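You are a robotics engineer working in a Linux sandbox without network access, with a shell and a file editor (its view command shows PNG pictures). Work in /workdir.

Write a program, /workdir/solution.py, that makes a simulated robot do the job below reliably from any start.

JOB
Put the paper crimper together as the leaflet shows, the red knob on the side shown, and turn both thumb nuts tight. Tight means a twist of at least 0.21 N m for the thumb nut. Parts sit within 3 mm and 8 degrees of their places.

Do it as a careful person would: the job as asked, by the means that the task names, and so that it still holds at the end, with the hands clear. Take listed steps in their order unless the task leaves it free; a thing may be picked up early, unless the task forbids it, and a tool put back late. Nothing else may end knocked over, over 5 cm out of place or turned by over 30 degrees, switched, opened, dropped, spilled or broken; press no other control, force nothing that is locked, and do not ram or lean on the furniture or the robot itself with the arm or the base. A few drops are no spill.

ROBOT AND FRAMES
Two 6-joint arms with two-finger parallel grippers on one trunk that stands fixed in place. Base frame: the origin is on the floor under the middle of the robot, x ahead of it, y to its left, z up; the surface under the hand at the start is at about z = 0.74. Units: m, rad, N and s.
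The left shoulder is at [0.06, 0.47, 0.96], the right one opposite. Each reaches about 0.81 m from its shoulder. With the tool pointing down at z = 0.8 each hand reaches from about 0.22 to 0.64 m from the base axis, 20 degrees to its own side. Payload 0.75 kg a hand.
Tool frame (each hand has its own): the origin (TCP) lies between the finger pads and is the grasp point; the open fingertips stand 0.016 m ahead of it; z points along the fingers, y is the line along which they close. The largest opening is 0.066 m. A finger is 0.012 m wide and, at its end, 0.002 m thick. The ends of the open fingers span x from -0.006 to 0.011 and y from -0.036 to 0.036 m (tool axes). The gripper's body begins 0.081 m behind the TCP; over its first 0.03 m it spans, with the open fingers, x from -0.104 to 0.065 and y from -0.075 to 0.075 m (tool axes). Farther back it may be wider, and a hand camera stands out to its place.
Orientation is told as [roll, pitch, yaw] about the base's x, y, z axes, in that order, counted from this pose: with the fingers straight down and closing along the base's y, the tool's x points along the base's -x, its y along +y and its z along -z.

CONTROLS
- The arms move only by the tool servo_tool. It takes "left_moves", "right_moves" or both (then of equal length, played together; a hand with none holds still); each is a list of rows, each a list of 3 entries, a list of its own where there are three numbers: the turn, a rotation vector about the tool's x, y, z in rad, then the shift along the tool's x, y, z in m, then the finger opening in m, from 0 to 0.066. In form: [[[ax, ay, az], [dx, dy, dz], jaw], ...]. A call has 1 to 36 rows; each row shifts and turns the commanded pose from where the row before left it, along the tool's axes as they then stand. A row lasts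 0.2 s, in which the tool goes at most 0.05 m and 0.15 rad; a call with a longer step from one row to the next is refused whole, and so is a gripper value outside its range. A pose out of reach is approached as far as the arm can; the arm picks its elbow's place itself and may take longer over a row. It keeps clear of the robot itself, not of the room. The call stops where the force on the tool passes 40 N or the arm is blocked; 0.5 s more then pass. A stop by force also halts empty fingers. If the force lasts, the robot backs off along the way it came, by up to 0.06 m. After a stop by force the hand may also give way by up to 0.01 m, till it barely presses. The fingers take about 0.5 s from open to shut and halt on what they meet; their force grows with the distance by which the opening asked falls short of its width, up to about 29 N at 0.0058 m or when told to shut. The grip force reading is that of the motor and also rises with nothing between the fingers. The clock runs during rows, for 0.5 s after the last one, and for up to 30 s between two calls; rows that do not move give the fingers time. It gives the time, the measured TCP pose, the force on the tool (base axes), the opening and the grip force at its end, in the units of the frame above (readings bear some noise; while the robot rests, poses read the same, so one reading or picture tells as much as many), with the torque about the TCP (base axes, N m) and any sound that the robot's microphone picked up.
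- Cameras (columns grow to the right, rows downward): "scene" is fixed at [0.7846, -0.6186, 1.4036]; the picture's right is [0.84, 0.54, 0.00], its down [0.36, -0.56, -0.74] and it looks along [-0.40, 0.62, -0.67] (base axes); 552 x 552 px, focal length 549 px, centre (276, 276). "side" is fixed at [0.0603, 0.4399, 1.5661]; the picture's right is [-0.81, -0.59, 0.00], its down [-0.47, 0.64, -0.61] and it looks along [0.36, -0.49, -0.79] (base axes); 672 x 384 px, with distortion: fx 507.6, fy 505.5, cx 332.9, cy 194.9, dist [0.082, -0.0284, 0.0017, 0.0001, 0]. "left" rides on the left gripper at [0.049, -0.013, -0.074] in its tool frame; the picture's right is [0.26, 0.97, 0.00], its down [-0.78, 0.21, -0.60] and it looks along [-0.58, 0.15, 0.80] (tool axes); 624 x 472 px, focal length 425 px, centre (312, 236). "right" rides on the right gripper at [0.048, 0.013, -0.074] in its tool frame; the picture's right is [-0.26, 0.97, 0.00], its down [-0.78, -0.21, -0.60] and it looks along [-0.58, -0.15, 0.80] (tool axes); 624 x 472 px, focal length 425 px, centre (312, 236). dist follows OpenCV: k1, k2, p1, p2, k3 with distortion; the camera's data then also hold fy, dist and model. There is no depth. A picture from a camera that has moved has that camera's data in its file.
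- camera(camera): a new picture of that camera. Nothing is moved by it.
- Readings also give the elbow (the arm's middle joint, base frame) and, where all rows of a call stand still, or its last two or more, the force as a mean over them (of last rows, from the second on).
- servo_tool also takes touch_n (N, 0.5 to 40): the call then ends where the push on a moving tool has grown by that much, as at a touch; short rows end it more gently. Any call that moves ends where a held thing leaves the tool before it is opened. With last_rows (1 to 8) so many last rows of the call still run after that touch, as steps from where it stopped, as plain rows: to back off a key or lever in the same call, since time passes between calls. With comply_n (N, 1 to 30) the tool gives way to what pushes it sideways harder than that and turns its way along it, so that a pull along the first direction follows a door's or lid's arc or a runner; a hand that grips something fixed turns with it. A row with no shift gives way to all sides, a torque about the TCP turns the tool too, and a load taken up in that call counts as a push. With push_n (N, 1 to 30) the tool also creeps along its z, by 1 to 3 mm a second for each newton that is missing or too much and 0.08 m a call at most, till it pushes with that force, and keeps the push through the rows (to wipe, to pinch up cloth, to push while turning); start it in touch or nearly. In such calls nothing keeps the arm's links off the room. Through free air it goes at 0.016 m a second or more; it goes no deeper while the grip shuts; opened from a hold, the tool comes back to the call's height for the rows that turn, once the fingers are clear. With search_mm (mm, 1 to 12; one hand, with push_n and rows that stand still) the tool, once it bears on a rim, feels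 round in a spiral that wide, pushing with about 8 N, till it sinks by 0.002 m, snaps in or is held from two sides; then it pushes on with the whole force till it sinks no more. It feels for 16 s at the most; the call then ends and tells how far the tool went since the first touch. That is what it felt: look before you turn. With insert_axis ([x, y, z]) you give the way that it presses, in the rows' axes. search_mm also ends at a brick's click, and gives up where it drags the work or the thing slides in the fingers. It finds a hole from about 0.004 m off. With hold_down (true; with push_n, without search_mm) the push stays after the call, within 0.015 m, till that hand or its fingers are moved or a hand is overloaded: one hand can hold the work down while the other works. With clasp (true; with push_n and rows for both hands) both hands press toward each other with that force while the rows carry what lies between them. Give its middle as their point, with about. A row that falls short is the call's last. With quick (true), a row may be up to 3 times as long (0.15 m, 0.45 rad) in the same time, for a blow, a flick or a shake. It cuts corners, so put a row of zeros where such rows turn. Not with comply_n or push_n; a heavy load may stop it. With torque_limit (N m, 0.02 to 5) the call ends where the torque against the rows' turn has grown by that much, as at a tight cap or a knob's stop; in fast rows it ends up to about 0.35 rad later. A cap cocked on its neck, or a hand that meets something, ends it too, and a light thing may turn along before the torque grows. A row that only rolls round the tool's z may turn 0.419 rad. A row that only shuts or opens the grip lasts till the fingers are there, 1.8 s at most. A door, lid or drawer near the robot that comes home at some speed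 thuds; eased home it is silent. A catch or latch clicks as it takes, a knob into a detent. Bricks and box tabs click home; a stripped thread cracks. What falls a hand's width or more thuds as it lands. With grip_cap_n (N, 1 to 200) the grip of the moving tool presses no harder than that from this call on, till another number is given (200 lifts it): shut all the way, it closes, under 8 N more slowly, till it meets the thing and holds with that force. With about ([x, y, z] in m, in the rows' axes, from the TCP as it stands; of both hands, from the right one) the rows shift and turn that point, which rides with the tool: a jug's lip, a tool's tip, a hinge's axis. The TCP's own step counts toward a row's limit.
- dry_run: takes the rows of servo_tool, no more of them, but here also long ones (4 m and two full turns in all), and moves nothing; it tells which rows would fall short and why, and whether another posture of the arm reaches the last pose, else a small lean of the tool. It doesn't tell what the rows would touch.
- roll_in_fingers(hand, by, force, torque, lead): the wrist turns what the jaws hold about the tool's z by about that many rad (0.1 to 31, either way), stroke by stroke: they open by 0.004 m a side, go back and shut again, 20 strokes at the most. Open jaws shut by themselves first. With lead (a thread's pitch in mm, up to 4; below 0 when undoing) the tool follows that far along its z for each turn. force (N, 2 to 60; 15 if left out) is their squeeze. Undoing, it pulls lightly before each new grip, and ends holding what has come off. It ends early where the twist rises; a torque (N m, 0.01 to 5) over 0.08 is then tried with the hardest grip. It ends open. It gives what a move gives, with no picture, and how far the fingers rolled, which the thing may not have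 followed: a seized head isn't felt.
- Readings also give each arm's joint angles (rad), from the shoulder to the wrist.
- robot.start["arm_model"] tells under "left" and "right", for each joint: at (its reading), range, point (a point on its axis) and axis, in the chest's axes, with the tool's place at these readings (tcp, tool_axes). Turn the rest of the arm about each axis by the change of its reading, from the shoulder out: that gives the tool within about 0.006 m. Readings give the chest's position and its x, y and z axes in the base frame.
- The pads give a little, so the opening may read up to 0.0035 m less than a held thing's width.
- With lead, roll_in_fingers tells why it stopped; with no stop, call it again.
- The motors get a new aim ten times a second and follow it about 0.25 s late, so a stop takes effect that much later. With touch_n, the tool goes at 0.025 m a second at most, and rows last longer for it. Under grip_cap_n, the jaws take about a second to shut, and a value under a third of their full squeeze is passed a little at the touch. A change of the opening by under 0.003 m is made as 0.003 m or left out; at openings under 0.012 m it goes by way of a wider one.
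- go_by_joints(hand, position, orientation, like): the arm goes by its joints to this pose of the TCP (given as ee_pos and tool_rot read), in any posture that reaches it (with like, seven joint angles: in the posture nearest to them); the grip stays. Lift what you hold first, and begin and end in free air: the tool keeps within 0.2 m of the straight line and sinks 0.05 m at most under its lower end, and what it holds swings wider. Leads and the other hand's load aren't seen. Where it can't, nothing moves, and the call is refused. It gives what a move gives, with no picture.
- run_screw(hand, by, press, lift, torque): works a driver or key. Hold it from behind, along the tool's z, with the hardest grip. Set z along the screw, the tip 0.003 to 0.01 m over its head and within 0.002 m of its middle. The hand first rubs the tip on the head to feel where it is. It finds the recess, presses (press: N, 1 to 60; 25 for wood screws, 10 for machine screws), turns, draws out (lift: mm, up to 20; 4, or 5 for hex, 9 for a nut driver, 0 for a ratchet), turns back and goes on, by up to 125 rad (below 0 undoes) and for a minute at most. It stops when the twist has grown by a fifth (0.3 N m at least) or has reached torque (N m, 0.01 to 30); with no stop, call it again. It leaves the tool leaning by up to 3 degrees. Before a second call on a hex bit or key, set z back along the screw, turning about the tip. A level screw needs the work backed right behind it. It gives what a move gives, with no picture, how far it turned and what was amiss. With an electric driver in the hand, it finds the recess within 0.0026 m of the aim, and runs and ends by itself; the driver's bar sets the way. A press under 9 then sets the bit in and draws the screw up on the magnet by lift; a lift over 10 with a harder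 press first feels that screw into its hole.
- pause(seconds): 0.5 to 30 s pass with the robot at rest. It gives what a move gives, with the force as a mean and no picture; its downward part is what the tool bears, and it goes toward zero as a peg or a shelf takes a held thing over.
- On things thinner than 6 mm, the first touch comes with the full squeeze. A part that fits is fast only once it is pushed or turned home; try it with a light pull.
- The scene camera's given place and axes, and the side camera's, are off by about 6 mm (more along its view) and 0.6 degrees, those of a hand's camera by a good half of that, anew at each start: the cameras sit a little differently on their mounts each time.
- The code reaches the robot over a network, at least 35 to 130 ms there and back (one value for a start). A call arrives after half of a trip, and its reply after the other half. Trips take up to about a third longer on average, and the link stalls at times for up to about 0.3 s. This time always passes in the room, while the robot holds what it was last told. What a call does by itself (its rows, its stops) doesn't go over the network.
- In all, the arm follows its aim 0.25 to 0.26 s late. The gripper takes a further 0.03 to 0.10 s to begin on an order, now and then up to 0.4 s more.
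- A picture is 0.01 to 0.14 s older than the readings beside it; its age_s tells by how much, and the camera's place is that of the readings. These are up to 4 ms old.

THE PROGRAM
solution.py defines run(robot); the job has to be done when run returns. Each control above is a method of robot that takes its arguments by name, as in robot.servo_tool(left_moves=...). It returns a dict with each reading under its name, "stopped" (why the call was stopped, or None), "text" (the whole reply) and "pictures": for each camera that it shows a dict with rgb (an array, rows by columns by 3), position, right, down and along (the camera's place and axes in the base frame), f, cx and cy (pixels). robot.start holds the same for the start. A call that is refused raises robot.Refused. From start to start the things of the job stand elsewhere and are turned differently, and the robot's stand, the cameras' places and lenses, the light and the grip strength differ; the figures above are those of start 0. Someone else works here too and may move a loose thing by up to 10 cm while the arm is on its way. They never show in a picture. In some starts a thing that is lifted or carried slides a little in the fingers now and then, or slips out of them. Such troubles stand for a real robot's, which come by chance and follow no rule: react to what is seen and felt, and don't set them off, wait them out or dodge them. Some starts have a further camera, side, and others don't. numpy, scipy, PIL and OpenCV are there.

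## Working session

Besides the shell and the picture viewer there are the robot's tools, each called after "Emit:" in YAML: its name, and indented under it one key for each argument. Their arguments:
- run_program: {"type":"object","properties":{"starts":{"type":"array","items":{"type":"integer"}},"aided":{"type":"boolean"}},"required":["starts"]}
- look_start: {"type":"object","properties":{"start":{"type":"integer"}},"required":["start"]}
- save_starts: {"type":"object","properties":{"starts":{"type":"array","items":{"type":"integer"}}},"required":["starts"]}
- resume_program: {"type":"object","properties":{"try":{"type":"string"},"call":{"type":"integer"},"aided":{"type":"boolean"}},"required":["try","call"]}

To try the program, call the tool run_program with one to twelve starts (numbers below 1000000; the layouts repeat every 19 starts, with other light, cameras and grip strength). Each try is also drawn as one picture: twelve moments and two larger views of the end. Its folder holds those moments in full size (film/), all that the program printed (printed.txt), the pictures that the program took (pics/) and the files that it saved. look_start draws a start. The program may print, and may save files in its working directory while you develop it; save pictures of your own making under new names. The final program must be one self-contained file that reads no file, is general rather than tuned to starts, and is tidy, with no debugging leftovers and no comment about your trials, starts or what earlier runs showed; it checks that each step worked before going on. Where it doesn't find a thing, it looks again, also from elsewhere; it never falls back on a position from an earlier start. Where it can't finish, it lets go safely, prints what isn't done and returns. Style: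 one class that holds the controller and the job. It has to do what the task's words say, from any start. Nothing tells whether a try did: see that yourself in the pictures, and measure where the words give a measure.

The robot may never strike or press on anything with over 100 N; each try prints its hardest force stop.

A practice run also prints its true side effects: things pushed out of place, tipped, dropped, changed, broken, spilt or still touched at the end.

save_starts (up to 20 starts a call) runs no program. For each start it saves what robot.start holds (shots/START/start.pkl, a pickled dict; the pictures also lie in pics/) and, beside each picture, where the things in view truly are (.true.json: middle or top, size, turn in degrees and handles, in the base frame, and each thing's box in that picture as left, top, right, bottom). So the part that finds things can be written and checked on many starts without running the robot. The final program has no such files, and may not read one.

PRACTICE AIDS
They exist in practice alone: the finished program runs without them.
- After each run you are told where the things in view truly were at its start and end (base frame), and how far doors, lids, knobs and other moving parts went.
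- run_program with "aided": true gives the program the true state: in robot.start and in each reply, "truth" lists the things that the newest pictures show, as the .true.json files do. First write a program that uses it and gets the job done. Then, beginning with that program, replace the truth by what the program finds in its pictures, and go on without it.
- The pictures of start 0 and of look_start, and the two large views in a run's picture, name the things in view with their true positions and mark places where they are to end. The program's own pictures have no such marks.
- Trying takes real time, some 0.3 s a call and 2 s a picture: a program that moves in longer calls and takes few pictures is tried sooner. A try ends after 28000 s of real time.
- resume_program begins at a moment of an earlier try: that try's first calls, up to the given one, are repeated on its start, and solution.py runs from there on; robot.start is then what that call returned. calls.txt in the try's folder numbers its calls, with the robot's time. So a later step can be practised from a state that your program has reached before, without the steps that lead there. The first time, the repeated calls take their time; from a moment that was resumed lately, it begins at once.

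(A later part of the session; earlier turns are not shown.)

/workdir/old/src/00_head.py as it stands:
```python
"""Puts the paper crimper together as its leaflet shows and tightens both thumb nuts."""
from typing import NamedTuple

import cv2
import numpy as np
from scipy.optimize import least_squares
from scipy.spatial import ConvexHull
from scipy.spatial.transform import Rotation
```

```bash
cd /workdir && cat src/00_head.py src/10_geom.py src/20_shape.py src/30_fit.py
```

```text
"""Puts the paper crimper together as its leaflet shows and tightens both thumb nuts.

The hand cameras find each part by its colour and fit its outline to the picture's edges. Pictures of the
fingers and of the crimper's frame calibrate the cameras and the arms. The frame is drawn to where both hands
reach it, the parts are lowered into it in the leaflet's order, and the finished crimper is pushed back.
"""
from itertools import product
from types import SimpleNamespace as Record

import cv2
import numpy as np
from scipy.linalg import block_diag
from scipy.spatial import ConvexHull
from scipy.spatial.transform import Rotation

MM = 1e-3
DEG = np.pi / 180
X, Y, Z = np.eye(3)


# Poses are 4 x 4 matrices; steps and twists are a shift followed by a rotation vector.

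def length(vector):
    return float(np.linalg.norm(vector))


def unit(vector):
    return np.asarray(vector, float) / (length(vector) + 1e-12)


def turn(vector):
    return cv2.Rodrigues(np.array(vector, float))[0]


def turn_vector(rotation):
    return Rotation.from_matrix(rotation).as_rotvec()


def pose(place=(0, 0, 0), rotation=np.eye(3)):
    result = np.eye(4)
    result[:3, 3], result[:3, :3] = place, rotation
    return result


def turned(vector):
    return pose(rotation=turn(vector))


def inv(t):
    return pose(-t[:3, :3].T @ t[:3, 3], t[:3, :3].T)


def apply(t, points):
    return np.asarray(points, float) @ t[:3, :3].T + t[:3, 3]


def skew(v):
    return np.array([[0, -v[2], v[1]], [v[2], 0, -v[0]], [-v[1], v[0], 0.0]])


def screw(twist):
    """The pose reached by following a twist for unit time."""
    angle, k = max(length(twist[3:]), 1e-4), skew(twist[3:])
    sweep = np.eye(3) + (1 - np.cos(angle)) / angle**2 * k + (angle - np.sin(angle)) / angle**3 * k @ k
    return pose(sweep @ twist[:3], turn(twist[3:]))


def unscrew(t):
    """The twist that leads to a pose."""
    spin = turn_vector(t[:3, :3])
    sweep = np.array([screw(np.r_[axis, spin])[:3, 3] for axis in (X, Y, Z)]).T
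    return np.r_[np.linalg.solve(sweep, t[:3, 3]), spin]


def adjoint(t):
    """Carries a twist from the axes of a pose into the axes that the pose is given in."""
    r = t[:3, :3]
    return np.block([[r, skew(t[:3, 3]) @ r], [np.zeros((3, 3)), r]])


def difference(a, b):
    """The step, in the common axes, that leads from pose a to pose b."""
    return np.r_[b[:3, 3] - a[:3, 3], turn_vector(b[:3, :3] @ a[:3, :3].T)]


def displaced(t, step):
    return pose(t[:3, 3] + step[:3], turn(step[3:]) @ t[:3, :3])


def lifted(t, height):
    return pose(height * Z) @ t


def line(a, b, shift, angle):
    """Poses after a up to b, at most the given shift and angle apart."""
    step = difference(a, b)
    count = int(max(length(step[:3]) / shift, length(step[3:]) / angle)) + 1
    return [displaced(a, step * (k + 1) / count) for k in range(count)]


def spread(shift_mm, turn_deg):
    """The square root of a pose's covariance with independent axes."""
    return np.diag(np.r_[np.broadcast_to(shift_mm, 3) * MM, np.broadcast_to(turn_deg, 3) * DEG])


def root(covariance):
    sizes, axes = np.linalg.eigh(covariance)
    return axes * np.sqrt(np.maximum(sizes, 1e-14))


# A solid is a set of convex pieces, each given by its corners in mm, and the rims of its holes.

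def box(xs, ys, zs):
    return np.array(list(product(xs, ys, zs)), float)


def ring(radius, z, x=0.0, y=0.0, sides=24):
    angle = (np.arange(sides) + 0.5) * 2 * np.pi / sides
    return np.c_[x + radius * np.cos(angle), y + radius * np.sin(angle), np.full(sides, z)]


def lathe(profile, x=0.0, y=0.0, sides=24):
    """A body of revolution about z, from (radius, z) pairs."""
    return np.vstack([ring(radius, z, x, y, sides) for radius, z in profile])


def rounded_box(xs, ys, zs, radius):
    steps = np.array([0, 30, 60, 90]) * DEG
    ball = np.array([(np.cos(u) * np.cos(v), np.sin(u) * np.cos(v), np.sin(v)) for u in steps for v in steps])
    corners = box(xs, ys, zs)
    return np.vstack([c + np.sign(c - corners.mean(0)) * radius * (ball - 1) for c in corners])


def solid(pieces, rims=()):
    """Works out the faces, the edges (ends, both normals, sharpness) and a skin of points along the edges."""
    pieces = [np.asarray(piece, float) * MM for piece in pieces]
    planes, starts, edges = [], [], []
    for points in pieces:
        hull = ConvexHull(points)
        faces, face = np.unique(hull.equations.round(6) + 0.0, axis=0, return_inverse=True)
        starts.append(sum(map(len, planes)))
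        planes.append(faces)
        for (i, k), j in np.ndenumerate(hull.neighbors):
            if j > i and face[i] != face[j]:
                n, m = faces[face[i], :3], faces[face[j], :3]
                edges.append(np.r_[points[np.delete(hull.simplices[i], k)].ravel(), n, m, n @ m < 0.8])
    for points, normal in rims:
        edges += [np.r_[a * MM, b * MM, normal, normal, 1] for a, b in zip(points, np.roll(points, 1, axis=0))]
    shape = Record(pieces=pieces, corners=np.vstack(pieces), planes=np.vstack(planes), starts=np.array(starts))
    edges = np.array(edges)
    a, b, n, m, _ = np.split(edges, [3, 6, 9, 12], axis=1)
    before, beside, beyond = (distance(shape, (a + b) / 2 + 0.05 * MM * way) < 0 for way in (n - m, m - n, n + m))
    seam = (np.abs((n * m).sum(1)) < 1e-5) & (before != beside) & ~beyond
    shape.edges = edges[~seam]
    skin = np.vstack([np.linspace(p, q, int(length(q - p) / (3 * MM)) + 2) for p, q in zip(a, b)])
    shape.skin = skin[np.unique(np.round(skin / (2.5 * MM)), axis=0, return_index=True)[1]]
    shape.bounds = np.array([shape.corners.min(0), shape.corners.max(0)])
    shape.middle, shape.radius = shape.bounds.mean(0), length(np.diff(shape.bounds, axis=0)) / 2
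    return shape


def distance(shape, points):
    """A lower bound of each point's distance from a solid, negative inside it."""
    heights = points @ shape.planes[:, :3].T + shape.planes[:, 3]
    return np.maximum.reduceat(heights, shape.starts, axis=1).min(axis=1)


def gap(first, at_first, second, at_second, far=30 * MM):
    """About how far two solids are apart, up to a limit."""
    least, carry = far, inv(at_first) @ at_second
    if length(apply(carry, second.middle) - first.middle) > first.radius + second.radius + far:
        return far
    for shape, points in ((first, apply(carry, second.skin)), (second, apply(inv(carry), first.skin))):
        points = points[((points > shape.bounds[0] - far) & (points < shape.bounds[1] + far)).all(axis=1)]
        if len(points):
            least = min(least, distance(shape, points).min())
    return least


def clearance(things, points):
    """Each point's distance from the nearest of the boxes that bound some (solid, pose) pairs."""
    offsets = [np.abs(apply(inv(where), points) - shape.middle) - (shape.bounds[1] - shape.middle)
               for shape, where in things]
    return np.linalg.norm(np.maximum(offsets, 0), axis=2).min(axis=0)


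def hides(shape, eye, points, margin):
    """Which points a solid, grown by the margin, hides from the eye."""
    height = (shape.planes[:, :3] @ eye + shape.planes[:, 3] - margin).astype(np.float32)
    rate = ((points - eye) @ shape.planes[:, :3].T).astype(np.float32)
    rate[rate == 0] = 1e-12
    share = -height / rate
    enter = np.maximum.reduceat(np.where(rate < 0, share, 0), shape.starts, axis=1)
    leave = np.minimum.reduceat(np.where(rate > 0, share, 1), shape.starts, axis=1)
    return (enter < leave).any(axis=1)


def outline(shape, eye, spacing):
    """Points, an angle apart, on the edges that face the eye, and those edges' directions."""
    a, b, n, m, sharp = np.split(shape.edges, [3, 6, 9, 12], axis=1)
    first, second = ((eye - a) * n).sum(1) > 0, ((eye - a) * m).sum(1) > 0
    shown = (first != second) | (first & (sharp[:, 0] > 0))
    a, b = a[shown], b[shown]
    to_a, to_b = ((p - eye) / np.linalg.norm(p - eye, axis=1, keepdims=True) for p in (a, b))
    ends = np.r_[0, np.cumsum(np.linalg.norm(to_a - to_b, axis=1) + 1e-9)]
    at = np.interp(np.arange(spacing / 2, ends[-1], spacing), ends, np.arange(len(ends)))
    index = at.astype(int)
    along = (b - a)[index]
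    return a[index] + (at - index)[:, None] * along, along / np.linalg.norm(along, axis=1, keepdims=True)


# A view is a picture with its camera's pose and the (solid, pose) screens that may stand in the way.

EDGE_WAYS = 8


def make_view(picture):
    rgb = np.ascontiguousarray(picture["rgb"])
    axes = Rotation.from_matrix(np.c_[picture["right"], picture["down"], picture["along"]]).as_matrix()
    return Record(rgb=rgb, size=np.array(rgb.shape[1::-1]), focal=float(picture["f"]), maps={}, screens=[],
                  centre=np.array([picture["cx"], picture["cy"]]) - 0.5, camera=pose(picture["position"], axes),
                  tone=cv2.GaussianBlur(np.sqrt(rgb.astype(np.float32) + 12), (0, 0), 0.7))


def project(view, points):
    """The pixels of points in the camera's axes."""
    return points[:, :2] / np.maximum(points[:, 2:], 1e-3) * view.focal + view.centre


def cast(view, pixels, height):
    """Where the rays of pixels meet a level plane."""
    rays = np.c_[(pixels - view.centre) / view.focal, np.ones(len(pixels))] @ view.camera[:3, :3].T
    return view.camera[:3, 3] + rays * (height - view.camera[2, 3]) / np.minimum(rays[:, 2:], -1e-3)


def in_sight(view, shape, where, points):
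    """Which points of a solid lie in the picture, with neither the solid nor a screen before them."""
    eye, seen = view.camera[:3, 3], apply(inv(view.camera) @ where, points)
    pixels = project(view, seen)
    keep = (seen[:, 2] > 0.02) & ((pixels >= 3) & (pixels < view.size - 4)).all(axis=1)
    for screen, at, margin in [(shape, where, -0.12 * MM)] + [(*screen, 0.7 * MM) for screen in view.screens]:
        if keep.any():
            keep[keep] = ~hides(screen, apply(inv(at), eye), apply(inv(at) @ where, points[keep]), margin)
    return keep


def visible_outline(view, shape, where, spacing):
    points, along = outline(shape, apply(inv(where), view.camera[:3, 3]), spacing / view.focal)
    keep = in_sight(view, shape, where, points)
    return points[keep], along[keep]


def linearise(view, where, points, along):
    """The pixels of edge points, the edges' normals, and how a twist in the solid's axes moves the pixels."""
    to_camera = inv(view.camera) @ where
    p = apply(to_camera, points)
    change = np.zeros((len(p), 2, 3))
    change[:, 0, 0] = change[:, 1, 1] = 1
    change[:, :, 2] = -p[:, :2] / p[:, 2:]
    change = (change * view.focal / p[:, 2:, None]) @ to_camera[:3, :3]
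    tangent = np.einsum("nij,nj->ni", change, along)
    normals = tangent[:, ::-1] * [1, -1] / (np.linalg.norm(tangent, axis=1, keepdims=True) + 1e-9)
    return project(view, p), normals, np.concatenate([change, np.cross(points[:, None], change)], axis=2)


def edge_map(view, blur):
    """For each direction of an edge, how much more of it there is near each pixel than round about."""
    if not view.maps:
        gx, gy = (cv2.Sobel(view.tone, -1, k, 1 - k, scale=1 / 8) for k in (1, 0))
        xx, yy, xy = (cv2.GaussianBlur(cv2.transform(m, np.ones((1, 3))), (0, 0), 0.8)
                      for m in (gx * gx, gy * gy, gx * gy))
        power, heading = cv2.cartToPolar(xx - yy, 2 * xy)
        view.maps[0] = [power / (power + 0.25**2) * np.exp(3 * (np.cos(heading - 2 * np.pi * k / EDGE_WAYS) - 1))
                        for k in range(EDGE_WAYS)]
    if blur not in view.maps:
        kernel = np.ones((blur | 1, blur | 1), np.uint8)
        near = [cv2.GaussianBlur(cv2.dilate(m, kernel), (0, 0), blur / 2) for m in view.maps[0]]
        view.maps[blur] = np.array([100 * m - 60 * cv2.blur(m, (6 * blur + 9,) * 2) for m in near], np.int8)
    return view.maps[blur]


def nearest_edges(view, pixels, normals, sigma):
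    """The offset along each normal to the likeliest edge, and that edge's strength from 0 to 1."""
    offsets = np.arange(-np.ceil(2.5 * sigma) - 2, np.ceil(2.5 * sigma) + 2.1, 0.5)
    probes = pixels[:, None] + offsets[None, :, None] * normals[:, None]
    across = normals[:, None, ::-1] * [1, -1]
    profile = sum(cv2.remap(view.tone, (probes + k * across).astype(np.float32), None, cv2.INTER_LINEAR,
                            borderMode=cv2.BORDER_REPLICATE) for k in (-1.5, 0, 1.5)) / 3
    slope = np.linalg.norm(profile[:, 2:] - profile[:, :-2], axis=2)
    left, middle, right = slope[:, :-2], slope[:, 1:-1], slope[:, 2:]
    strength = np.where((middle > left) & (middle >= right), middle**2 / (middle**2 + 0.2**2), 0)
    place = offsets[2:-2] + 0.25 * (right - left) / np.maximum(2 * middle - left - right, 1e-6)
    liking = strength * (1 + 0.3 * np.minimum(middle, 2)) * np.exp(-0.5 * (offsets[2:-2] / sigma) ** 2)
    best = np.arange(len(pixels)), liking.argmax(axis=1)
    return np.where(strength[best] > 0, place[best], 0), strength[best]


def likely_starts(view, shape, guess, basis, spacing, keep):
    """Samples poses round the guess and returns the few whose outline meets the most edges."""
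    points, along = visible_outline(view, shape, guess, spacing)
    if not len(points):
        return [np.zeros(6)]
    stride = len(points) // 220 + 1
    pixels, normals, change = linearise(view, guess, points[::stride], along[::stride])
    way = np.round(np.arctan2(normals[:, 1], normals[:, 0]) / np.pi * EDGE_WAYS).astype(int) % EDGE_WAYS
    moves = change @ basis
    sizes, axes = np.linalg.eigh(np.einsum("nik,nil->kl", moves, moves) / len(moves))
    sizes = np.sqrt(np.maximum(sizes, 1e-12))

    def ranked(samples, blur):
        at = (pixels[:, :, None] + 0.5 + moves @ samples.T).astype(np.int32)
        u, v = np.clip(at[:, 0], 0, view.size[0] - 1), np.clip(at[:, 1], 0, view.size[1] - 1)
        score = (edge_map(view, blur)[way[:, None], v, u] * ((u == at[:, 0]) & (v == at[:, 1]))).mean(axis=0)
        return samples[np.argsort(0.3 * (samples**2).sum(1) - score)]

    random = np.random.default_rng(0)
    samples = np.vstack([np.zeros(6), 1.2 * random.normal(size=(2000, 6))])
    for blur in [b for b in (10, 5) if sizes[-1] > 2.5 * b] + [2, 2]:
        best = ranked(samples, blur)[:50]
        jitter = random.normal(size=(1000, 6)) * np.minimum(0.6, 0.6 * blur / sizes)
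        samples = np.vstack([best, np.tile(best, (20, 1)) + jitter @ axes.T])
    starts = []
    for sample in ranked(samples, 2)[:300]:
        if len(starts) < keep and all(length((sample - other) @ axes * sizes) > 3.5 for other in starts):
            starts.append(sample)
    return starts


def refine(view, shape, guess, basis, spacing, x):
    """Draws a solid's outline onto the nearest edges by robust least squares."""
    for round_, sigma in enumerate((2.5, 2.0, 1.5, 1.2, 1.0, 0.8, 0.8)):
        where = guess @ screw(basis @ x)
        if round_ in (0, 3):
            points, along = visible_outline(view, shape, where, spacing)
        if len(points) < 10:
            return Record(pose=guess, match=0.0, count=0, merit=0.0, twist=np.zeros(6), doubt=basis @ basis.T)
        pixels, normals, change = linearise(view, where, points, along)
        gaps, strengths = nearest_edges(view, pixels, normals, sigma)
        rows = np.einsum("ni,nij->nj", normals, change) @ basis
        step = np.zeros(6)
        for _ in range(3):
            weight = 0.25 * strengths / (1 + ((gaps - rows @ step) / (0.7 * sigma)) ** 2) ** 2
            information = rows.T @ (rows * weight[:, None]) + np.eye(6)
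            step = np.linalg.solve(information, rows.T @ (weight * gaps) - x)
        x = x + step
    match = np.mean(np.minimum(strengths / 0.6, 1) * np.exp(-0.5 * ((gaps - rows @ step) / 0.8) ** 2))
    return Record(pose=guess @ screw(basis @ x), match=match, count=len(gaps), merit=match - 0.002 * x @ x,
                  twist=basis @ x, doubt=basis @ np.linalg.inv(information) @ basis.T)


def fit(view, shape, guess, basis, spacing=3.0, tries=3):
    """The pose of a solid that best explains a view; the basis spans the guess's likely error, in its own axes.

    The result's match is the share of the outline that lies on edges, its doubt the covariance of its twist.
    """
    starts = likely_starts(view, shape, guess, basis, spacing, tries)
    return max((refine(view, shape, guess, basis, spacing, x) for x in starts), key=lambda found: found.merit)
```

```bash
cd /workdir && cat src/35_colour.py src/40_parts.py src/50_kin.py
```

```text
# Colours are told relative to the green of the mat, which takes out the camera's cast.

def mat_green(views):
    rgb = np.vstack([view.rgb[::4, ::4].reshape(-1, 3) for view in views]) + 8.0
    return np.median(rgb[rgb[:, 0] < 0.82 * rgb[:, 1]], axis=0)


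def colour_masks(view, green, over_mat):
    level = np.log((cv2.GaussianBlur(view.rgb, (0, 0), 0.7) + np.float32(8)) / green)
    light, red, blue = level[..., 1], level[..., 0] - level[..., 1], level[..., 2] - level[..., 1]
    unlike_table = over_mat | (blue < 0.04) | (light > 0.3)
    return {"green": (red < 0.14) & (np.abs(blue) < 0.1) & (light > -0.7),
            "blue": (blue > 0.11) & (red < np.where(light > 0.3, 0.36, 0.2)),
            "pale": (red > 0.17) & (red < 0.58) & (np.abs(blue) < 0.21) & (light > -1) & unlike_table,
            "wood": (red > 0.35 - 0.3 * blue) & (red < 0.62 - 0.5 * blue) & (blue < -0.13) & (blue > -0.7),
            "yellow": (blue < -0.35) & (red < 0.3 - 0.35 * blue),
            "orange": (blue < -0.25) & (red > 0.62 - 0.15 * blue),
            "red": (red > 0.9) & (blue > -0.25)}


def silhouette(view, shape, where, size=None, corner=0, scale=1):
    """A solid's mask in the picture, or in a window of it that is shrunk by a scale."""
    mask = np.zeros((view.size if size is None else size)[::-1], np.uint8)
    for piece in shape.pieces:
        points = apply(inv(view.camera) @ where, piece)
        if (points[:, 2] > 3 * MM).sum() > 2:
            pixels = (project(view, points[points[:, 2] > 3 * MM]) - corner + 0.5) / scale - 0.5
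            cv2.fillConvexPoly(mask, cv2.convexHull(np.round(16 * pixels).astype(np.int32)), 1, cv2.LINE_8, 4)
    return mask


def grown(mask, pixels):
    return cv2.dilate(mask.astype(np.uint8), np.ones((2 * pixels + 1,) * 2, np.uint8)) > 0


def shrunk(mask, pixels):
    return ~grown(~mask, pixels)


def colour_votes(view, colours):
    """1 where a picture has one of the colours, -1 where it has not and 0 on its screens."""
    votes = np.where(np.any([view.colours[colour] for colour in colours], axis=0), np.float32(1), np.float32(-1))
    votes[grown(sum(silhouette(view, *screen) for screen in view.screens), 2)] = 0
    return votes


def rated_fit(view, votes, shape, guess, slack):
    """A fit, also rated by how far the colour fills the silhouette and no more, and by how much of it is shown."""
    found = fit(view, shape, guess, slack, spacing=2.0)
    inside = silhouette(view, shape, found.pose) > 0
    about = grown(inside, 3 + int(0.12 * np.sqrt(inside.sum()))) & ~grown(inside, 2)
    found.fill, halo = ((votes[zone] > 0).sum() / ((votes[zone] != 0).sum() + 10) for zone in (inside, about))
    pixels = project(view, apply(inv(view.camera) @ found.pose, shape.skin))
    u, v = pixels[((pixels >= 0) & (pixels < view.size)).all(axis=1)].astype(int).T
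    found.shown = np.count_nonzero(votes[v, u]) / len(pixels)
    found.good = found.match > 0.5 and 1.5 * found.match + found.fill - halo > 1.4
    found.merit += found.fill - halo + 0.4 * found.shown
    return found


def slide_to_votes(view, votes, shape, where):
    """Slides a solid level to where its silhouette gathers the most votes; gives their number and the pose."""
    corners = project(view, apply(inv(view.camera) @ where, shape.corners))
    span = min(np.ptp(corners, axis=0).max(), 900)
    scale = int(span / 45) + 1
    size = np.minimum(np.ptp(corners, axis=0), span) // scale + 6
    corner, size, play = (corners.min(axis=0) - 3 * scale).astype(int), size.astype(int), int(0.3 * span / scale)
    stamp = silhouette(view, shape, where, size, corner, scale)
    stamp = 1.4 * stamp - 0.4 * grown(stamp, 2)
    shift = np.c_[np.eye(2), play * scale - corner]
    window = cv2.warpAffine(votes, shift, tuple(((size + 2 * play) * scale).tolist()), flags=cv2.INTER_NEAREST)
    window = cv2.resize(window, None, fx=1 / scale, fy=1 / scale, interpolation=cv2.INTER_AREA)
    _, most, _, at = cv2.minMaxLoc(cv2.matchTemplate(window + 0.3 * np.abs(window), stamp.astype(np.float32),
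                                                     cv2.TM_CCORR))
    origin = project(view, apply(inv(view.camera), where[None, :3, 3])) + (np.array(at) - play) * scale
    return most * scale**2, pose(cast(view, origin, where[2, 3])[0], where[:3, :3])


# The crimper's frame has its origin on the mat under the rollers' axis, x away from the robot and y along
# the rollers. Every other part has its origin in its middle and lies, when in place, along those axes.

def frame_solid():
    pieces = [rounded_box((-80, 45), (-75, 75), (0, 14.2), 4.2)]
    for side in (1, -1):
        ys = side * 52, side * 64
        pieces.append(box((-6.35, 6.35), ys, (14.2, 34)))
        for half in (1, -1):
            cheek = half * 6.35, half * 26
            pieces += [box(cheek, ys, (14.2, 34)),
                       np.vstack([box(cheek, ys, (34, 91)), box((half * 8.35, half * 26), ys, (94,))])]
        pieces += [lathe([(2.9, 94), (2.9, 114.5), (0.8, 117)], -17 * side, 58 * side, 16),
                   lathe([(7, 14.2), (7, 41.1)], -54, 30 * side),
                   lathe([(2.85, 41.1), (2.85, 49.3), (1.5, 51.1)], -54, 30 * side, 16)]
    return solid(pieces)


def plate_solid(x, y, z, hole_x, hole_y):
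    rims = [(ring(3.6, face * z, side * hole_x, side * hole_y), face * Z) for side in (1, -1) for face in (1, -1)]
    return solid([box((-x, x), (-y, y), (-z, z))], rims)


def roller_solid(knob):
    profiles = [[(15.15, -45), (15.15, 45)], [(8, 45), (8, 51)], [(8, -45), (8, -51)], [(6, 51), (6, 72)],
                [(6, -51), (6, -86 if knob else -72)]]
    if knob:
        profiles.append([(19.6, -86), (21, -87.4), (21, -100.6), (19.6, -102)])
    return solid([lathe(profile)[:, [0, 2, 1]] for profile in profiles])


def block_solid(z):
    flanges = [box((-10.9, 10.9), (6.55 * side, 10.45 * side), (3.1 - z, z - 3.1)) for side in (1, -1)]
    return solid([box((-6, 6), (-6.55, 6.55), (-z, z))] + flanges)


def nut_solid():
    return solid([lathe([(14.1, -3.7), (14.1, 7.5)], sides=12), lathe([(7, -7.5), (7, -3.7)], sides=12)],
                 [(ring(3.2, 7.5 * face), face * Z) for face in (1, -1)])


def finger_pieces(side):
    waist = box((-19, 18.4), (4.8, 23.9), (-34,))
    pieces = [np.vstack([box((-1.5, 8.5), (0, 1.55), (16,)), waist]),
              np.vstack([waist, box((-28, 29), (6, 26), (-48, -58)), box((-20, 20), (7, 26), (-72,))])]
    return [piece * [1, side, 1] for piece in pieces]


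FRAME = frame_solid()
FINGERS = {side: solid(finger_pieces(side)) for side in (1, -1)}
PALM = solid([box((-24, 24), (-75, 75), (-98, -72)), box((20, 65), (-24, 24), (-90, -68)),
              box((-114, -35), (-27, 27), (-135, -94)), box((-38, 25), (-30, 30), (-220, -85))])
OPEN, MAT_TOP, TABLE_TOP, FEET = 0.066, 0.749, 0.74, 0.9 * MM
CRADLE = solid([box((-13, 13), (-5, 5), (-16, 6))] + [box((6.5 * s, 13 * s), (-5, 5), (6, 16)) for s in (1, -1)])


def hand_solids(tool, opening):
    return [(PALM, tool)] + [(FINGERS[side], tool @ pose(side * opening / 2 * Y)) for side in (1, -1)]


def sort_of(name, shape, colours, lies, yaws, slack, anchor=(0, 0, 0), **more):
    """A sort of thing. It may lie with any (tilt, clearance over the ground) at any yaw, give or take the slack.

    The anchor is the middle of its first colour. Twins are the turns that make no difference to it. It is let go
    a drop above its seat, and held aside of it for a look at the frame. Left at one of its tilts, it falls upright.
    """
    lies = [(turn(yaw * DEG * Z) @ turn(np.multiply(tilt, DEG)), height * MM) for tilt, height in lies for yaw in yaws]
    return Record(name=name, shape=shape, colours=colours, lies=lies, slack=slack, anchor=np.multiply(anchor, MM),
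                  **{"drop": 0, "aside": 0, "tilts": [FLAT], "spare_grips": [], **more})


def grips(axis, point, width, depth, leans, skews=(0,), pinch=3.5):
    """Tool poses in a part's axes that close along an axis, with the fingertips a depth past a point."""
    return [Record(width=width * MM, cost=10 * (skew_ * DEG) ** 2,
                   tool=pose(np.multiply(point, MM), turn(lean * DEG * axis) @ np.c_[np.cross(way, -Z), way, -Z])
                   @ turned(skew_ * DEG * X) @ pose(np.array([-pinch, 0, depth - 16]) * MM))
            for way in (axis, -axis) for lean in leans for skew_ in skews]


def turns(axis, count):
    return [turned(2 * np.pi * k / count * axis) for k in range(count)]


def roller_sort(name, knob, colours, lies, yaws, anchor):
    return sort_of(name, roller_solid(knob), colours, lies, yaws, spread(3, (2, 0, 3)), anchor,
                   grips=grips(X, (0, 0, 0), 30.3, 7, (0, -8, 8, -16, 16)),
                   twins=[a @ b for a in turns(Y, 45) for b in turns(Z, 1 if knob else 2)])


def plate_sort(name, colour, aside, x, *sizes):
    return sort_of(name, plate_solid(x, *sizes), [colour], [(FLAT, 6), (FLAT, 0)], range(0, 180, 10), spread(3, 4),
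                   grips=grips(X, (0, 0, 0), 2 * x, 4, range(-20, 21, 5), (0, -5, 5, -10, 10)), twins=turns(Z, 2),
                   aside=aside * MM)


def block_sort(name, colour, z):
    leans = range(-90, 90, 5)
    return sort_of(name, block_solid(z), [colour], [(FLAT, 0), ((0, 90, 0), 0), ((90, 0, 0), 0)], range(0, 180, 15),
                   spread(1.2, 6), grips=grips(Y, (0, 0, 0), 20.9, 1.5, leans), drop=5.5 * MM,
                   spare_grips=grips(X, (0, 8.5, 0), 21.8, 4, leans) + grips(X, (0, -8.5, 0), 21.8, 4, leans),
                   twins=[a @ b for a in turns(X, 2) for b in turns(Z, 2)],
                   tilts=[FLAT, (15, 0, 0), (-15, 0, 0), (0, 20, 0), (0, -20, 0)])


FLAT = (0, 0, 0)
STAND = sort_of("frame", FRAME, ["blue"], [(FLAT, 0)], range(0, 360, 12), spread(6, (3, 3, 5)), (-10, 0, 25),
                grips=[grip for y in (58, -58) for grip in grips(X, (0, y, 48), 52, 6, range(-40, 41, 4))])
REST = sort_of("cradle", CRADLE, ["wood"], [(FLAT, 0)], [0], spread(1.5, 1))
KNOB_ROLLER = roller_sort("knob roller", True, ["red", "pale"], [(FLAT, 7), ((-2.5, 0, 0), 0)], range(0, 360, 8),
                          (0, -94, 0))
PLAIN_ROLLER = roller_sort("plain roller", False, ["pale"], [(FLAT, 13), (FLAT, 0)], range(0, 180, 8), (0, 0, 0))
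BRIDGE = plate_sort("bridge", "yellow", 55, 26, 70, 4.5, -17, 58)
FEED_PLATE = plate_sort("feed plate", "wood", 0, 20.9, 45, 4.8, 0, 30)
BRASS = block_sort("brass block", "yellow", 9.25)
NYLON = block_sort("nylon block", "pale", 7.8)
NUT = sort_of("thumb nut", nut_solid(), ["orange"], [(FLAT, 0)], [0], spread(1.5, (2, 2, 10)),
              grips=grips(Y, (0, 0, 0), 27.3, 0.5, (0, -10, 10, -20, 20)), twins=turns(Z, 12))

# The leaflet's steps: the sort of part, the side of the hand, the part's seat in the frame and the height at
# which it first meets a pin, a slot or a stud (mm).
LEAFLET = [(FEED_PLATE, 1, (-54, 0, 45.9), 55.9), (KNOB_ROLLER, -1, (0, 0, 40), 102),
           (BRASS, 1, (0, 58, 55.3), 103.3), (BRASS, -1, (0, -58, 55.3), 103.3), (PLAIN_ROLLER, -1, (0, 0, 70.6), 102),
           (NYLON, 1, (0, 58, 84.4), 101.8), (NYLON, -1, (0, -58, 84.4), 101.8), (BRIDGE, 1, (0, 0, 98.5), 121.5),
           (NUT, 1, (-17, 58, 115.3), 124.5), (NUT, -1, (17, -58, 115.3), 124.5)]
THREAD = 5 * MM  # how far a nut screws down from there

# Where the left hand waits, and where it looks from: x, y, z, yaw and pitch. The right one is its mirror image.
HOME = np.array([0.24, 0.42, 1.0])
STATIONS = [(0.24, 0.34, 0.98, 0, 0), (0.24, 0.10, 0.98, 0, 0), (0.36, 0.17, 0.95, -40, -8), (0.42, 0.40, 0.97, -80, 0),
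            (0.45, 0.24, 0.96, -100, 8)]


# Both arms have the same chain: waist, shoulder, elbow, forearm roll, wrist pitch and wrist roll.

UPPER_ARM = np.array([0.05955, 0, 0.3])
FOREARM, HAND_LENGTH = 0.3, 0.1997
ELBOW_STRAIGHT = np.arctan2(UPPER_ARM[0], UPPER_ARM[2])
JOINT_RANGE = np.array([[-2.9, -1.7, ELBOW_STRAIGHT + 0.28, -1.6, 0.3, -2.9], [2.9, 1.15, 2.9, 1.6, 2.12, 2.9]])
REACH = 0.598
DOWN = np.diag([-1.0, 1, -1])
ROLL = np.eye(6)[5]


def forward(shoulder, q):
    """The tool's pose at given joint angles."""
    waist = turn(q[0] * Z)
    forearm = waist @ turn((q[1] + q[2]) * Y)
    tool = forearm @ turn(q[3] * Z) @ turn(q[4] * Y) @ turn(q[5] * Z)
    elbow = shoulder + waist @ turn(q[1] * Y) @ UPPER_ARM
    return pose(elbow + FOREARM * forearm[:, 2] + HAND_LENGTH * tool[:, 2], tool)


def backward(shoulder, tool):
    """The joint angles for a tool pose; beyond reach, those of the stretched arm pointing that way."""
    wrist, upper = tool[:3, 3] - HAND_LENGTH * tool[:3, 2] - shoulder, length(UPPER_ARM)
    bend = np.arccos(np.clip((wrist @ wrist - upper**2 - FOREARM**2) / (2 * upper * FOREARM), -1, 1))
    waist = np.arctan2(wrist[1], wrist[0])
    dip = np.arctan2(length(wrist[:2]), wrist[2]) - np.arctan2(FOREARM * np.sin(bend), upper + FOREARM * np.cos(bend))
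    m = (turn(waist * Z) @ turn((dip + bend) * Y)).T @ tool[:3, :3]
    return np.array([waist, dip - ELBOW_STRAIGHT, bend + ELBOW_STRAIGHT, np.arctan2(m[1, 2], m[0, 2]),
                     np.arccos(np.clip(m[2, 2], -1, 1)), np.arctan2(m[2, 1], -m[2, 0])])


def joint_lag(q, way):
    """How far the soft joints rest from their aim: a sag, less a band of friction against their way."""
    stretch = length(UPPER_ARM) * np.sin(q[1] + ELBOW_STRAIGHT) + FOREARM * np.sin(q[1] + q[2])
    sag, friction = np.array([0, 69 * stretch - 8, 7, 0, 0, 0]), np.array([3, 31 * stretch + 5, 7, 2, 3, 3])
    return (sag - way * friction) * 1e-3


def derivative(function, x, step=1e-4):
    """How a pose moves, in the common axes, with each entry of its argument."""
    here = function(x)
    return np.array([difference(here, function(x + step * e)) / step for e in np.eye(len(x))]).T
```

```bash
cd /workdir && cat src/60_arm.py src/70_see.py src/75_find.py
```

```text
class CrimperAssembly:
    """Controls both arms and does the job."""

    # How far an arm's errors (joint offsets, shoulder shift) may stray from one picture to the next.
    DRIFT = np.array([0.8e-3] * 6 + [0.35 * MM] * 3)
    HOVER = 0.06  # how far short of a grip the hand stops to look
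    STROKE = 2.05  # how far the wrist rolls each way with a nut
    TIGHT = 0.34  # the twist to be read at a tight nut: what is asked for, with the wrist's friction and a margin

    def __init__(self, robot):
        self.robot = robot
        self.errors = np.zeros(21)  # joint offsets and shoulder shift of each arm; the frame's x, y and yaw
        self.doubt = np.diag(np.r_[([0.025] * 6 + [3 * MM] * 3) * 2, 0, 0, 0] ** 2)
        self.arms = {side: Record(name=name, side=side, shoulder=np.array([0.06, 0.47 * side, 0.96]),
                                  share=slice(first, first + 9), jaw=OPEN, held=None, parked=False)
                     for name, side, first in (("left", 1, 0), ("right", -1, 9))}
        self.parts = [Record(sort=sort, arm=self.arms[side], seat=pose(np.multiply(seat, MM)), entry=entry * MM,
                             pose=None, seated=False, tight=False) for sort, side, seat, entry in LEAFLET]
        self.crimper, self.cradles, self.mat, self.spot, self.frame_lost = FRAME, [], None, None, False
        self.read(robot.start)
        for arm in self.arms.values():
            arm.mount = inv(self.tool(arm)) @ make_view(robot.start["pictures"][arm.name]).camera

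    # Moving the arms

    def read(self, reply):
        for arm in self.arms.values():
            rotation = Rotation.from_euler("xyz", reply[f"{arm.name}_tool_rot"]).as_matrix() @ DOWN
            arm.q = backward(arm.shoulder, pose(reply[f"{arm.name}_ee_pos"], rotation))
            arm.opening, arm.twist = reply[f"{arm.name}_opening"], -rotation[:, 2] @ reply[f"{arm.name}_wrist_torque"]
        return reply

    def tool(self, arm, q=None, errors=None):
        """The tool's true pose, now or at other joint readings."""
        errors = (self.errors if errors is None else errors)[arm.share]
        return forward(arm.shoulder + errors[6:], (arm.q if q is None else q) + errors[:6])

    def joints(self, arm, tool):
        """The joint readings at which the tool truly has a pose."""
        errors = self.errors[arm.share]
        return backward(arm.shoulder + errors[6:], tool) - errors[:6]

    def jump(self, arm, tool):
        """Goes to a pose by the robot's own planner, which also settles where the arm is told to be."""
        angles = Rotation.from_matrix(tool[:3, :3] @ DOWN).as_euler("xyz")
        self.read(self.robot.go_by_joints(hand=arm.name, position=tool[:3, 3].tolist(), orientation=angles.tolist()))
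        self.rebase(arm, backward(arm.shoulder, tool))

    def rebase(self, arm, aim):
        """Notes where the robot now has an arm aimed."""
        arm.aim, arm.told, arm.way = aim, forward(arm.shoulder, aim), np.zeros(6)

    def drive(self, arm, aims, rest=0, **options):
        """Plays a list of joint aims and says whether the arm went through with them."""
        rows, arm.parked = [], False
        for aim in aims:
            for after in line(arm.told, forward(arm.shoulder, aim), 0.048, 0.145):
                step = inv(arm.told) @ after
                spin, shift = turn_vector(step[:3, :3]).round(3), step[:3, 3].round(4)
                rows.append([spin.tolist(), shift.tolist(), arm.jaw])
                arm.told = arm.told @ pose(shift, turn(spin))
            arm.aim = aim
        rows += [[[0, 0, 0], [0, 0, 0], arm.jaw]] * rest
        for first in range(0, len(rows), 36):
            reply = self.read(self.robot.servo_tool(**{f"{arm.name}_moves": rows[first:first + 36]}, **options))
            if reply["stopped"] or "out of reach" in reply["text"]:
                self.rebase(arm, arm.q - (0 if reply["stopped"] else joint_lag(arm.q, 0)))
                return False
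        return True

    def follow(self, arm, course, trust=0.0, **options):
        """Leads the joints through a list of readings, aiming past each joint's sag and friction.

        A joint that keeps its way is trusted to keep its present lag, up to a limit off the usual one.
        """
        lag, last, aims = arm.q - arm.aim, arm.q, []
        trusted = np.clip(lag - joint_lag(arm.q, arm.way), -trust, trust)
        for q in course:
            moved = np.abs(q - last) > 0.002
            way = np.where(moved, np.sign(q - last), arm.way)
            trusted[way != arm.way] = 0
            lag = np.where(moved, joint_lag(q, way) + trusted, lag)
            arm.way, last = way, np.where(moved, q, last)
            aims.append(q - lag)
        return self.drive(arm, aims, **options)

    def relax(self, arm):
        """Takes back whatever force the arm puts on the things it touches."""
        arm.way = np.zeros(6)
        return self.drive(arm, [arm.q - joint_lag(arm.q, arm.way)])

    def glide(self, arm, goal, speed=0.06):
        """Moves the tool along a straight line."""
        course = [self.joints(arm, tool) for tool in line(self.tool(arm), goal, 0.2 * speed, 0.08)]
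        return self.follow(arm, course)

    def joint_step(self, arm, step, shoulder):
        """The change of the joints for a small step; if the shoulder is to rest, the wrist gives a little instead."""
        weights = np.r_[np.full(3, 1 / (0.3 * MM)), np.full(3, 1 / 0.006)]
        slopes = weights[:, None] * derivative(lambda q: self.tool(arm, q), arm.q) * [1, shoulder, 1, 1, 1, 1]
        return np.linalg.solve(slopes.T @ slopes + np.eye(6) / 0.02**2, slopes.T @ (weights * step))

    def nudge(self, arm, step):
        """Makes a small step, if possible without reversing the shoulder through its wide friction."""
        change = self.joint_step(arm, step, shoulder=True)
        if -0.012 < change[1] * arm.way[1] < 0:
            change = self.joint_step(arm, step, shoulder=False)
        return self.follow(arm, [arm.q + change], trust=0.012)

    def settle(self, arm, goal, within, tries=6):
        """Nudges the tool until it is within a distance of a pose sideways, and nearly so in height and turn."""
        for _ in range(tries):
            error = difference(self.tool(arm), goal)
            if length(error[:2]) < within and abs(error[2]) < within + 0.7 * MM and length(error[3:]) < 1.2 * DEG:
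                return True
            self.nudge(arm, 0.8 * error)
        return False

    # Calibrating the cameras and the arms

    def snap(self, arm):
        view = make_view(self.robot.camera(camera=arm.name)["pictures"][arm.name])
        view.arm, view.q, view.opening = arm, arm.q, arm.opening
        return view

    def orient(self, view, things=()):
        """Gives a view the best known pose of its camera, with the fingers and other things as screens."""
        view.tool = self.tool(view.arm, view.q)
        view.camera = view.tool @ view.arm.mount
        view.screens = hand_solids(view.tool, view.opening)[1:] + list(things)
        return view

    def look(self, arm):
        return self.tint(self.orient(self.snap(arm)))

    def tint(self, view):
        grid = np.mgrid[:view.size[0]:4, :view.size[1]:4].T + 1.5
        inside = self.inside_mat(cast(view, grid.reshape(-1, 2), MAT_TOP)).reshape(grid.shape[:2])
        view.colours = colour_masks(view, view.arm.green, cv2.resize(inside, view.size.tolist()) > 0)
        return view

    def calibrate_camera(self, arm, views):
        """Finds the camera's cast, and from its pictures of the open fingers where it truly sits on the hand."""
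        fingers = solid([piece + side * views[0].opening / 2 / MM * Y for side in (1, -1)
                         for piece in finger_pieces(side)])
        twists = []
        for view in views:
            view.camera, view.screens = arm.mount, []
            twists.append(fit(view, fingers, np.eye(4), adjoint(arm.mount) @ spread(4.5, 0.3), tries=6).twist)
        arm.mount, arm.green = screw(-np.median(twists, axis=0)) @ arm.mount, mat_green(views)

    def frame(self, errors=None):
        x, y, yaw = (self.errors if errors is None else errors)[18:]
        return pose((x, y, MAT_TOP + FEET), turn(yaw * Z))

    def place_frame(self, where, shift, angle):
        """Takes the frame to stand at a pose, give or take a further shift and angle."""
        self.errors[18:] = *where[:2, 3], np.arctan2(where[1, 0], where[0, 0])
        self.doubt[18:, 18:] += np.diag([shift, shift, angle]) ** 2

    def landmark(self, view):
        """Screens a view for sighting the frame; gives the frame's solid, joined by its parts if they hide it."""
        others = self.loose() + self.load(view.arm, self.tool(view.arm, view.q))[3:]
        self.orient(view, others + self.seated())
        if len(visible_outline(view, FRAME, self.frame(), 3.0)[0]) > 100:
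            return FRAME
        self.orient(view, others)
        return self.crimper

    def sight_frame(self, view, near=None):
        """Fits the frame in a view, if given near a pose, and lets the fit correct the arm's errors and its place."""
        def seen(errors):
            return inv(self.tool(view.arm, view.q, errors) @ view.arm.mount) @ self.frame(errors)

        back, doubt, share = inv(seen(self.errors)), self.doubt.copy(), view.arm.share
        doubt[share, share] += np.diag(self.DRIFT**2)
        slopes = derivative(lambda errors: back @ seen(errors), self.errors)
        expected = slopes @ doubt @ slopes.T
        shape, basis = self.landmark(view), root(expected)
        if near is None:
            found = fit(view, shape, self.frame(), basis, tries=5)
        else:
            start = np.linalg.solve(basis, unscrew(inv(self.frame()) @ near))
            found = refine(view, shape, self.frame(), basis, 3.0, start)
        if found.match < 0.55 or found.count < 70:
            return None
        gain = doubt @ slopes.T @ np.linalg.inv(expected)
        self.errors = self.errors + gain @ found.twist
        self.doubt = doubt - gain @ (expected - found.doubt) @ gain.T
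        return found

    def find_frame(self, views):
        """Finds the frame by its colour in the best of one hand's views, then sights it in all of them."""
        colours = STAND.colours + [colour for part in self.parts if part.seated for colour in part.sort.colours]
        sort = Record(**{**vars(STAND), "shape": self.crimper, "colours": colours})
        finds = [(found, view) for view in views for found in self.search(self.tint(self.orient(view)), sort, 0.4)]
        if not finds:
            return False
        found, best = max(finds, key=lambda pair: pair[0].merit)
        if length((found.pose - self.frame())[:3, 3]) > 0.05 or not self.doubt[18:, 18:].any():
            self.place_frame(found.pose, 0.1, 0.5)
        if not self.sight_frame(best, found.pose):
            return False
        for view in views:
            self.sight_frame(view)
        return True

    # Finding the parts

    def map_mat(self, views):
        """Takes the mat's extent from where its green lies in the views."""
        pixels = (np.argwhere(shrunk(self.tint(self.orient(view)).colours["green"], 1).T) for view in views)
        points = np.vstack([cast(view, green, MAT_TOP) for view, green in zip(views, pixels)])
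        cells = np.histogram2d(*points.T[:2], bins=(500, 1000), range=((0, 1), (-1, 1)))[0] > 0
        patches = cv2.findContours(np.uint8(grown(shrunk(cells, 2), 2)), cv2.RETR_EXTERNAL, cv2.CHAIN_APPROX_NONE)[0]
        (x, y), size, angle = cv2.minAreaRect(np.float32(max(patches, key=cv2.contourArea)[:, 0, ::-1] + 0.5))
        self.mat = Record(pose=pose((2 * MM * x, 2 * MM * y - 1, MAT_TOP), turn(angle * DEG * Z)),
                          half=(np.array(size) + 0.5) * MM)

    def inside_mat(self, points):
        """How far points are inside the mat's edge, seen from above."""
        if self.mat is None:
            return np.zeros(points.shape[:-1])
        return (self.mat.half - np.abs(apply(inv(self.mat.pose), points)[..., :2])).min(axis=-1)

    def height(self, shape, where):
        """How far a solid is above the mat or the table."""
        points = apply(where, shape.skin)
        return (points[:, 2] - np.where(self.inside_mat(points) > 0, MAT_TOP, TABLE_TOP)).min()

    def seated(self, but=None):
        return [(part.sort.shape, self.frame() @ part.seat) for part in self.parts if part.seated and part is not but]

    def loose(self, but=None):
        parts = [(part.sort.shape, part.pose) for part in self.parts if part.pose is not None and part is not but]
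        return parts + [(CRADLE, where) for where in self.cradles]

    def things(self, but=None):
        """The (solid, pose) of everything on the table."""
        return [(FRAME, self.frame())] + self.seated(but) + self.loose(but)

    def lies(self, sort, place):
        """The ways in which a thing may lie at a place; a block may also lean on the mat's edge."""
        if sort not in (BRASS, NYLON) or abs(self.inside_mat(place)) > 0.02:
            return sort.lies
        inward = [self.inside_mat(place + MM * way) - self.inside_mat(place - MM * way) for way in (X, Y, Z)]
        axis = unit(np.cross(inward, Z))
        return [(turn(tilt * DEG * axis) @ rotation, 0) for rotation, _ in sort.lies for tilt in (0, 20, 38)]

    def search(self, view, sort, shown):
        """The things of a sort of which a view shows at least a share."""
        votes, finds = colour_votes(view, sort.colours), []
        blobs = grown(shrunk(view.colours[sort.colours[0]] & (votes > 0), 1), 1)
        _, _, stats, middles = cv2.connectedComponentsWithStats(np.uint8(blobs))
        for area, middle in zip(stats[1:, 4], middles[1:]):
            place = cast(view, middle[None], MAT_TOP + 0.015)[0]
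            sizes = np.sort(np.ptp(sort.shape.corners, axis=0)) * view.focal / length(place - view.camera[:3, 3])
            if not 0.25 * sizes[0] * sizes[1] < area < 4 * sizes[1] * sizes[2] or self.inside_mat(place) < -0.045:
                continue
            guesses = []
            for rotation, clearance in self.lies(sort, place):
                where = pose(place, rotation)
                for _ in range(2):
                    level = apply(where, sort.anchor)[2] - self.height(sort.shape, where) + clearance
                    where = pose(cast(view, middle[None], level)[0] - rotation @ sort.anchor, rotation)
                guesses.append(slide_to_votes(view, votes, sort.shape, where))
            guesses.sort(key=lambda guess: -guess[0])
            fits = [rated_fit(view, votes, sort.shape, where, sort.slack) for _, where in guesses[:6]]
            finds.append(max(fits, key=lambda found: found.merit))
        return [found for found in finds if found.good and found.shown > shown]

    def distinct(self, views, sort, shown):
        """The poses, best first, of the things of a sort that the views show beside those already known."""
        finds, poses = [], []
        for view in views:
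            finds += self.search(self.tint(self.orient(view, self.things())), sort, shown)
        for found in sorted(finds, key=lambda found: -found.merit):
            if all(length(found.pose[:2, 3] - other[:2, 3]) > 0.016 for other in poses):
                poses.append(found.pose)
        return poses

    def spot_parts(self, views, shown):
        """Looks in views for the parts whose place is not known; of a pair, the left hand gets the left one."""
        for sort in (KNOB_ROLLER, PLAIN_ROLLER, BRIDGE, FEED_PLATE, NUT, BRASS, NYLON):
            lost = [part for part in self.parts if part.sort is sort and part.pose is None and not part.seated]
            if lost:
                poses = sorted(self.distinct(views, sort, shown)[:len(lost)], key=lambda where: -where[1, 3])
                for part, where in zip(lost, poses):
                    part.pose = where

    def spot_cradles(self, views, shown):
        self.cradles += [where for where in self.distinct(views, REST, shown) if self.inside_mat(where[:3, 3]) > 0.015
                         and all(gap(CRADLE, where, *thing) > 0 for thing in self.things()
                                 if thing[0] not in (KNOB_ROLLER.shape, PLAIN_ROLLER.shape))]
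```

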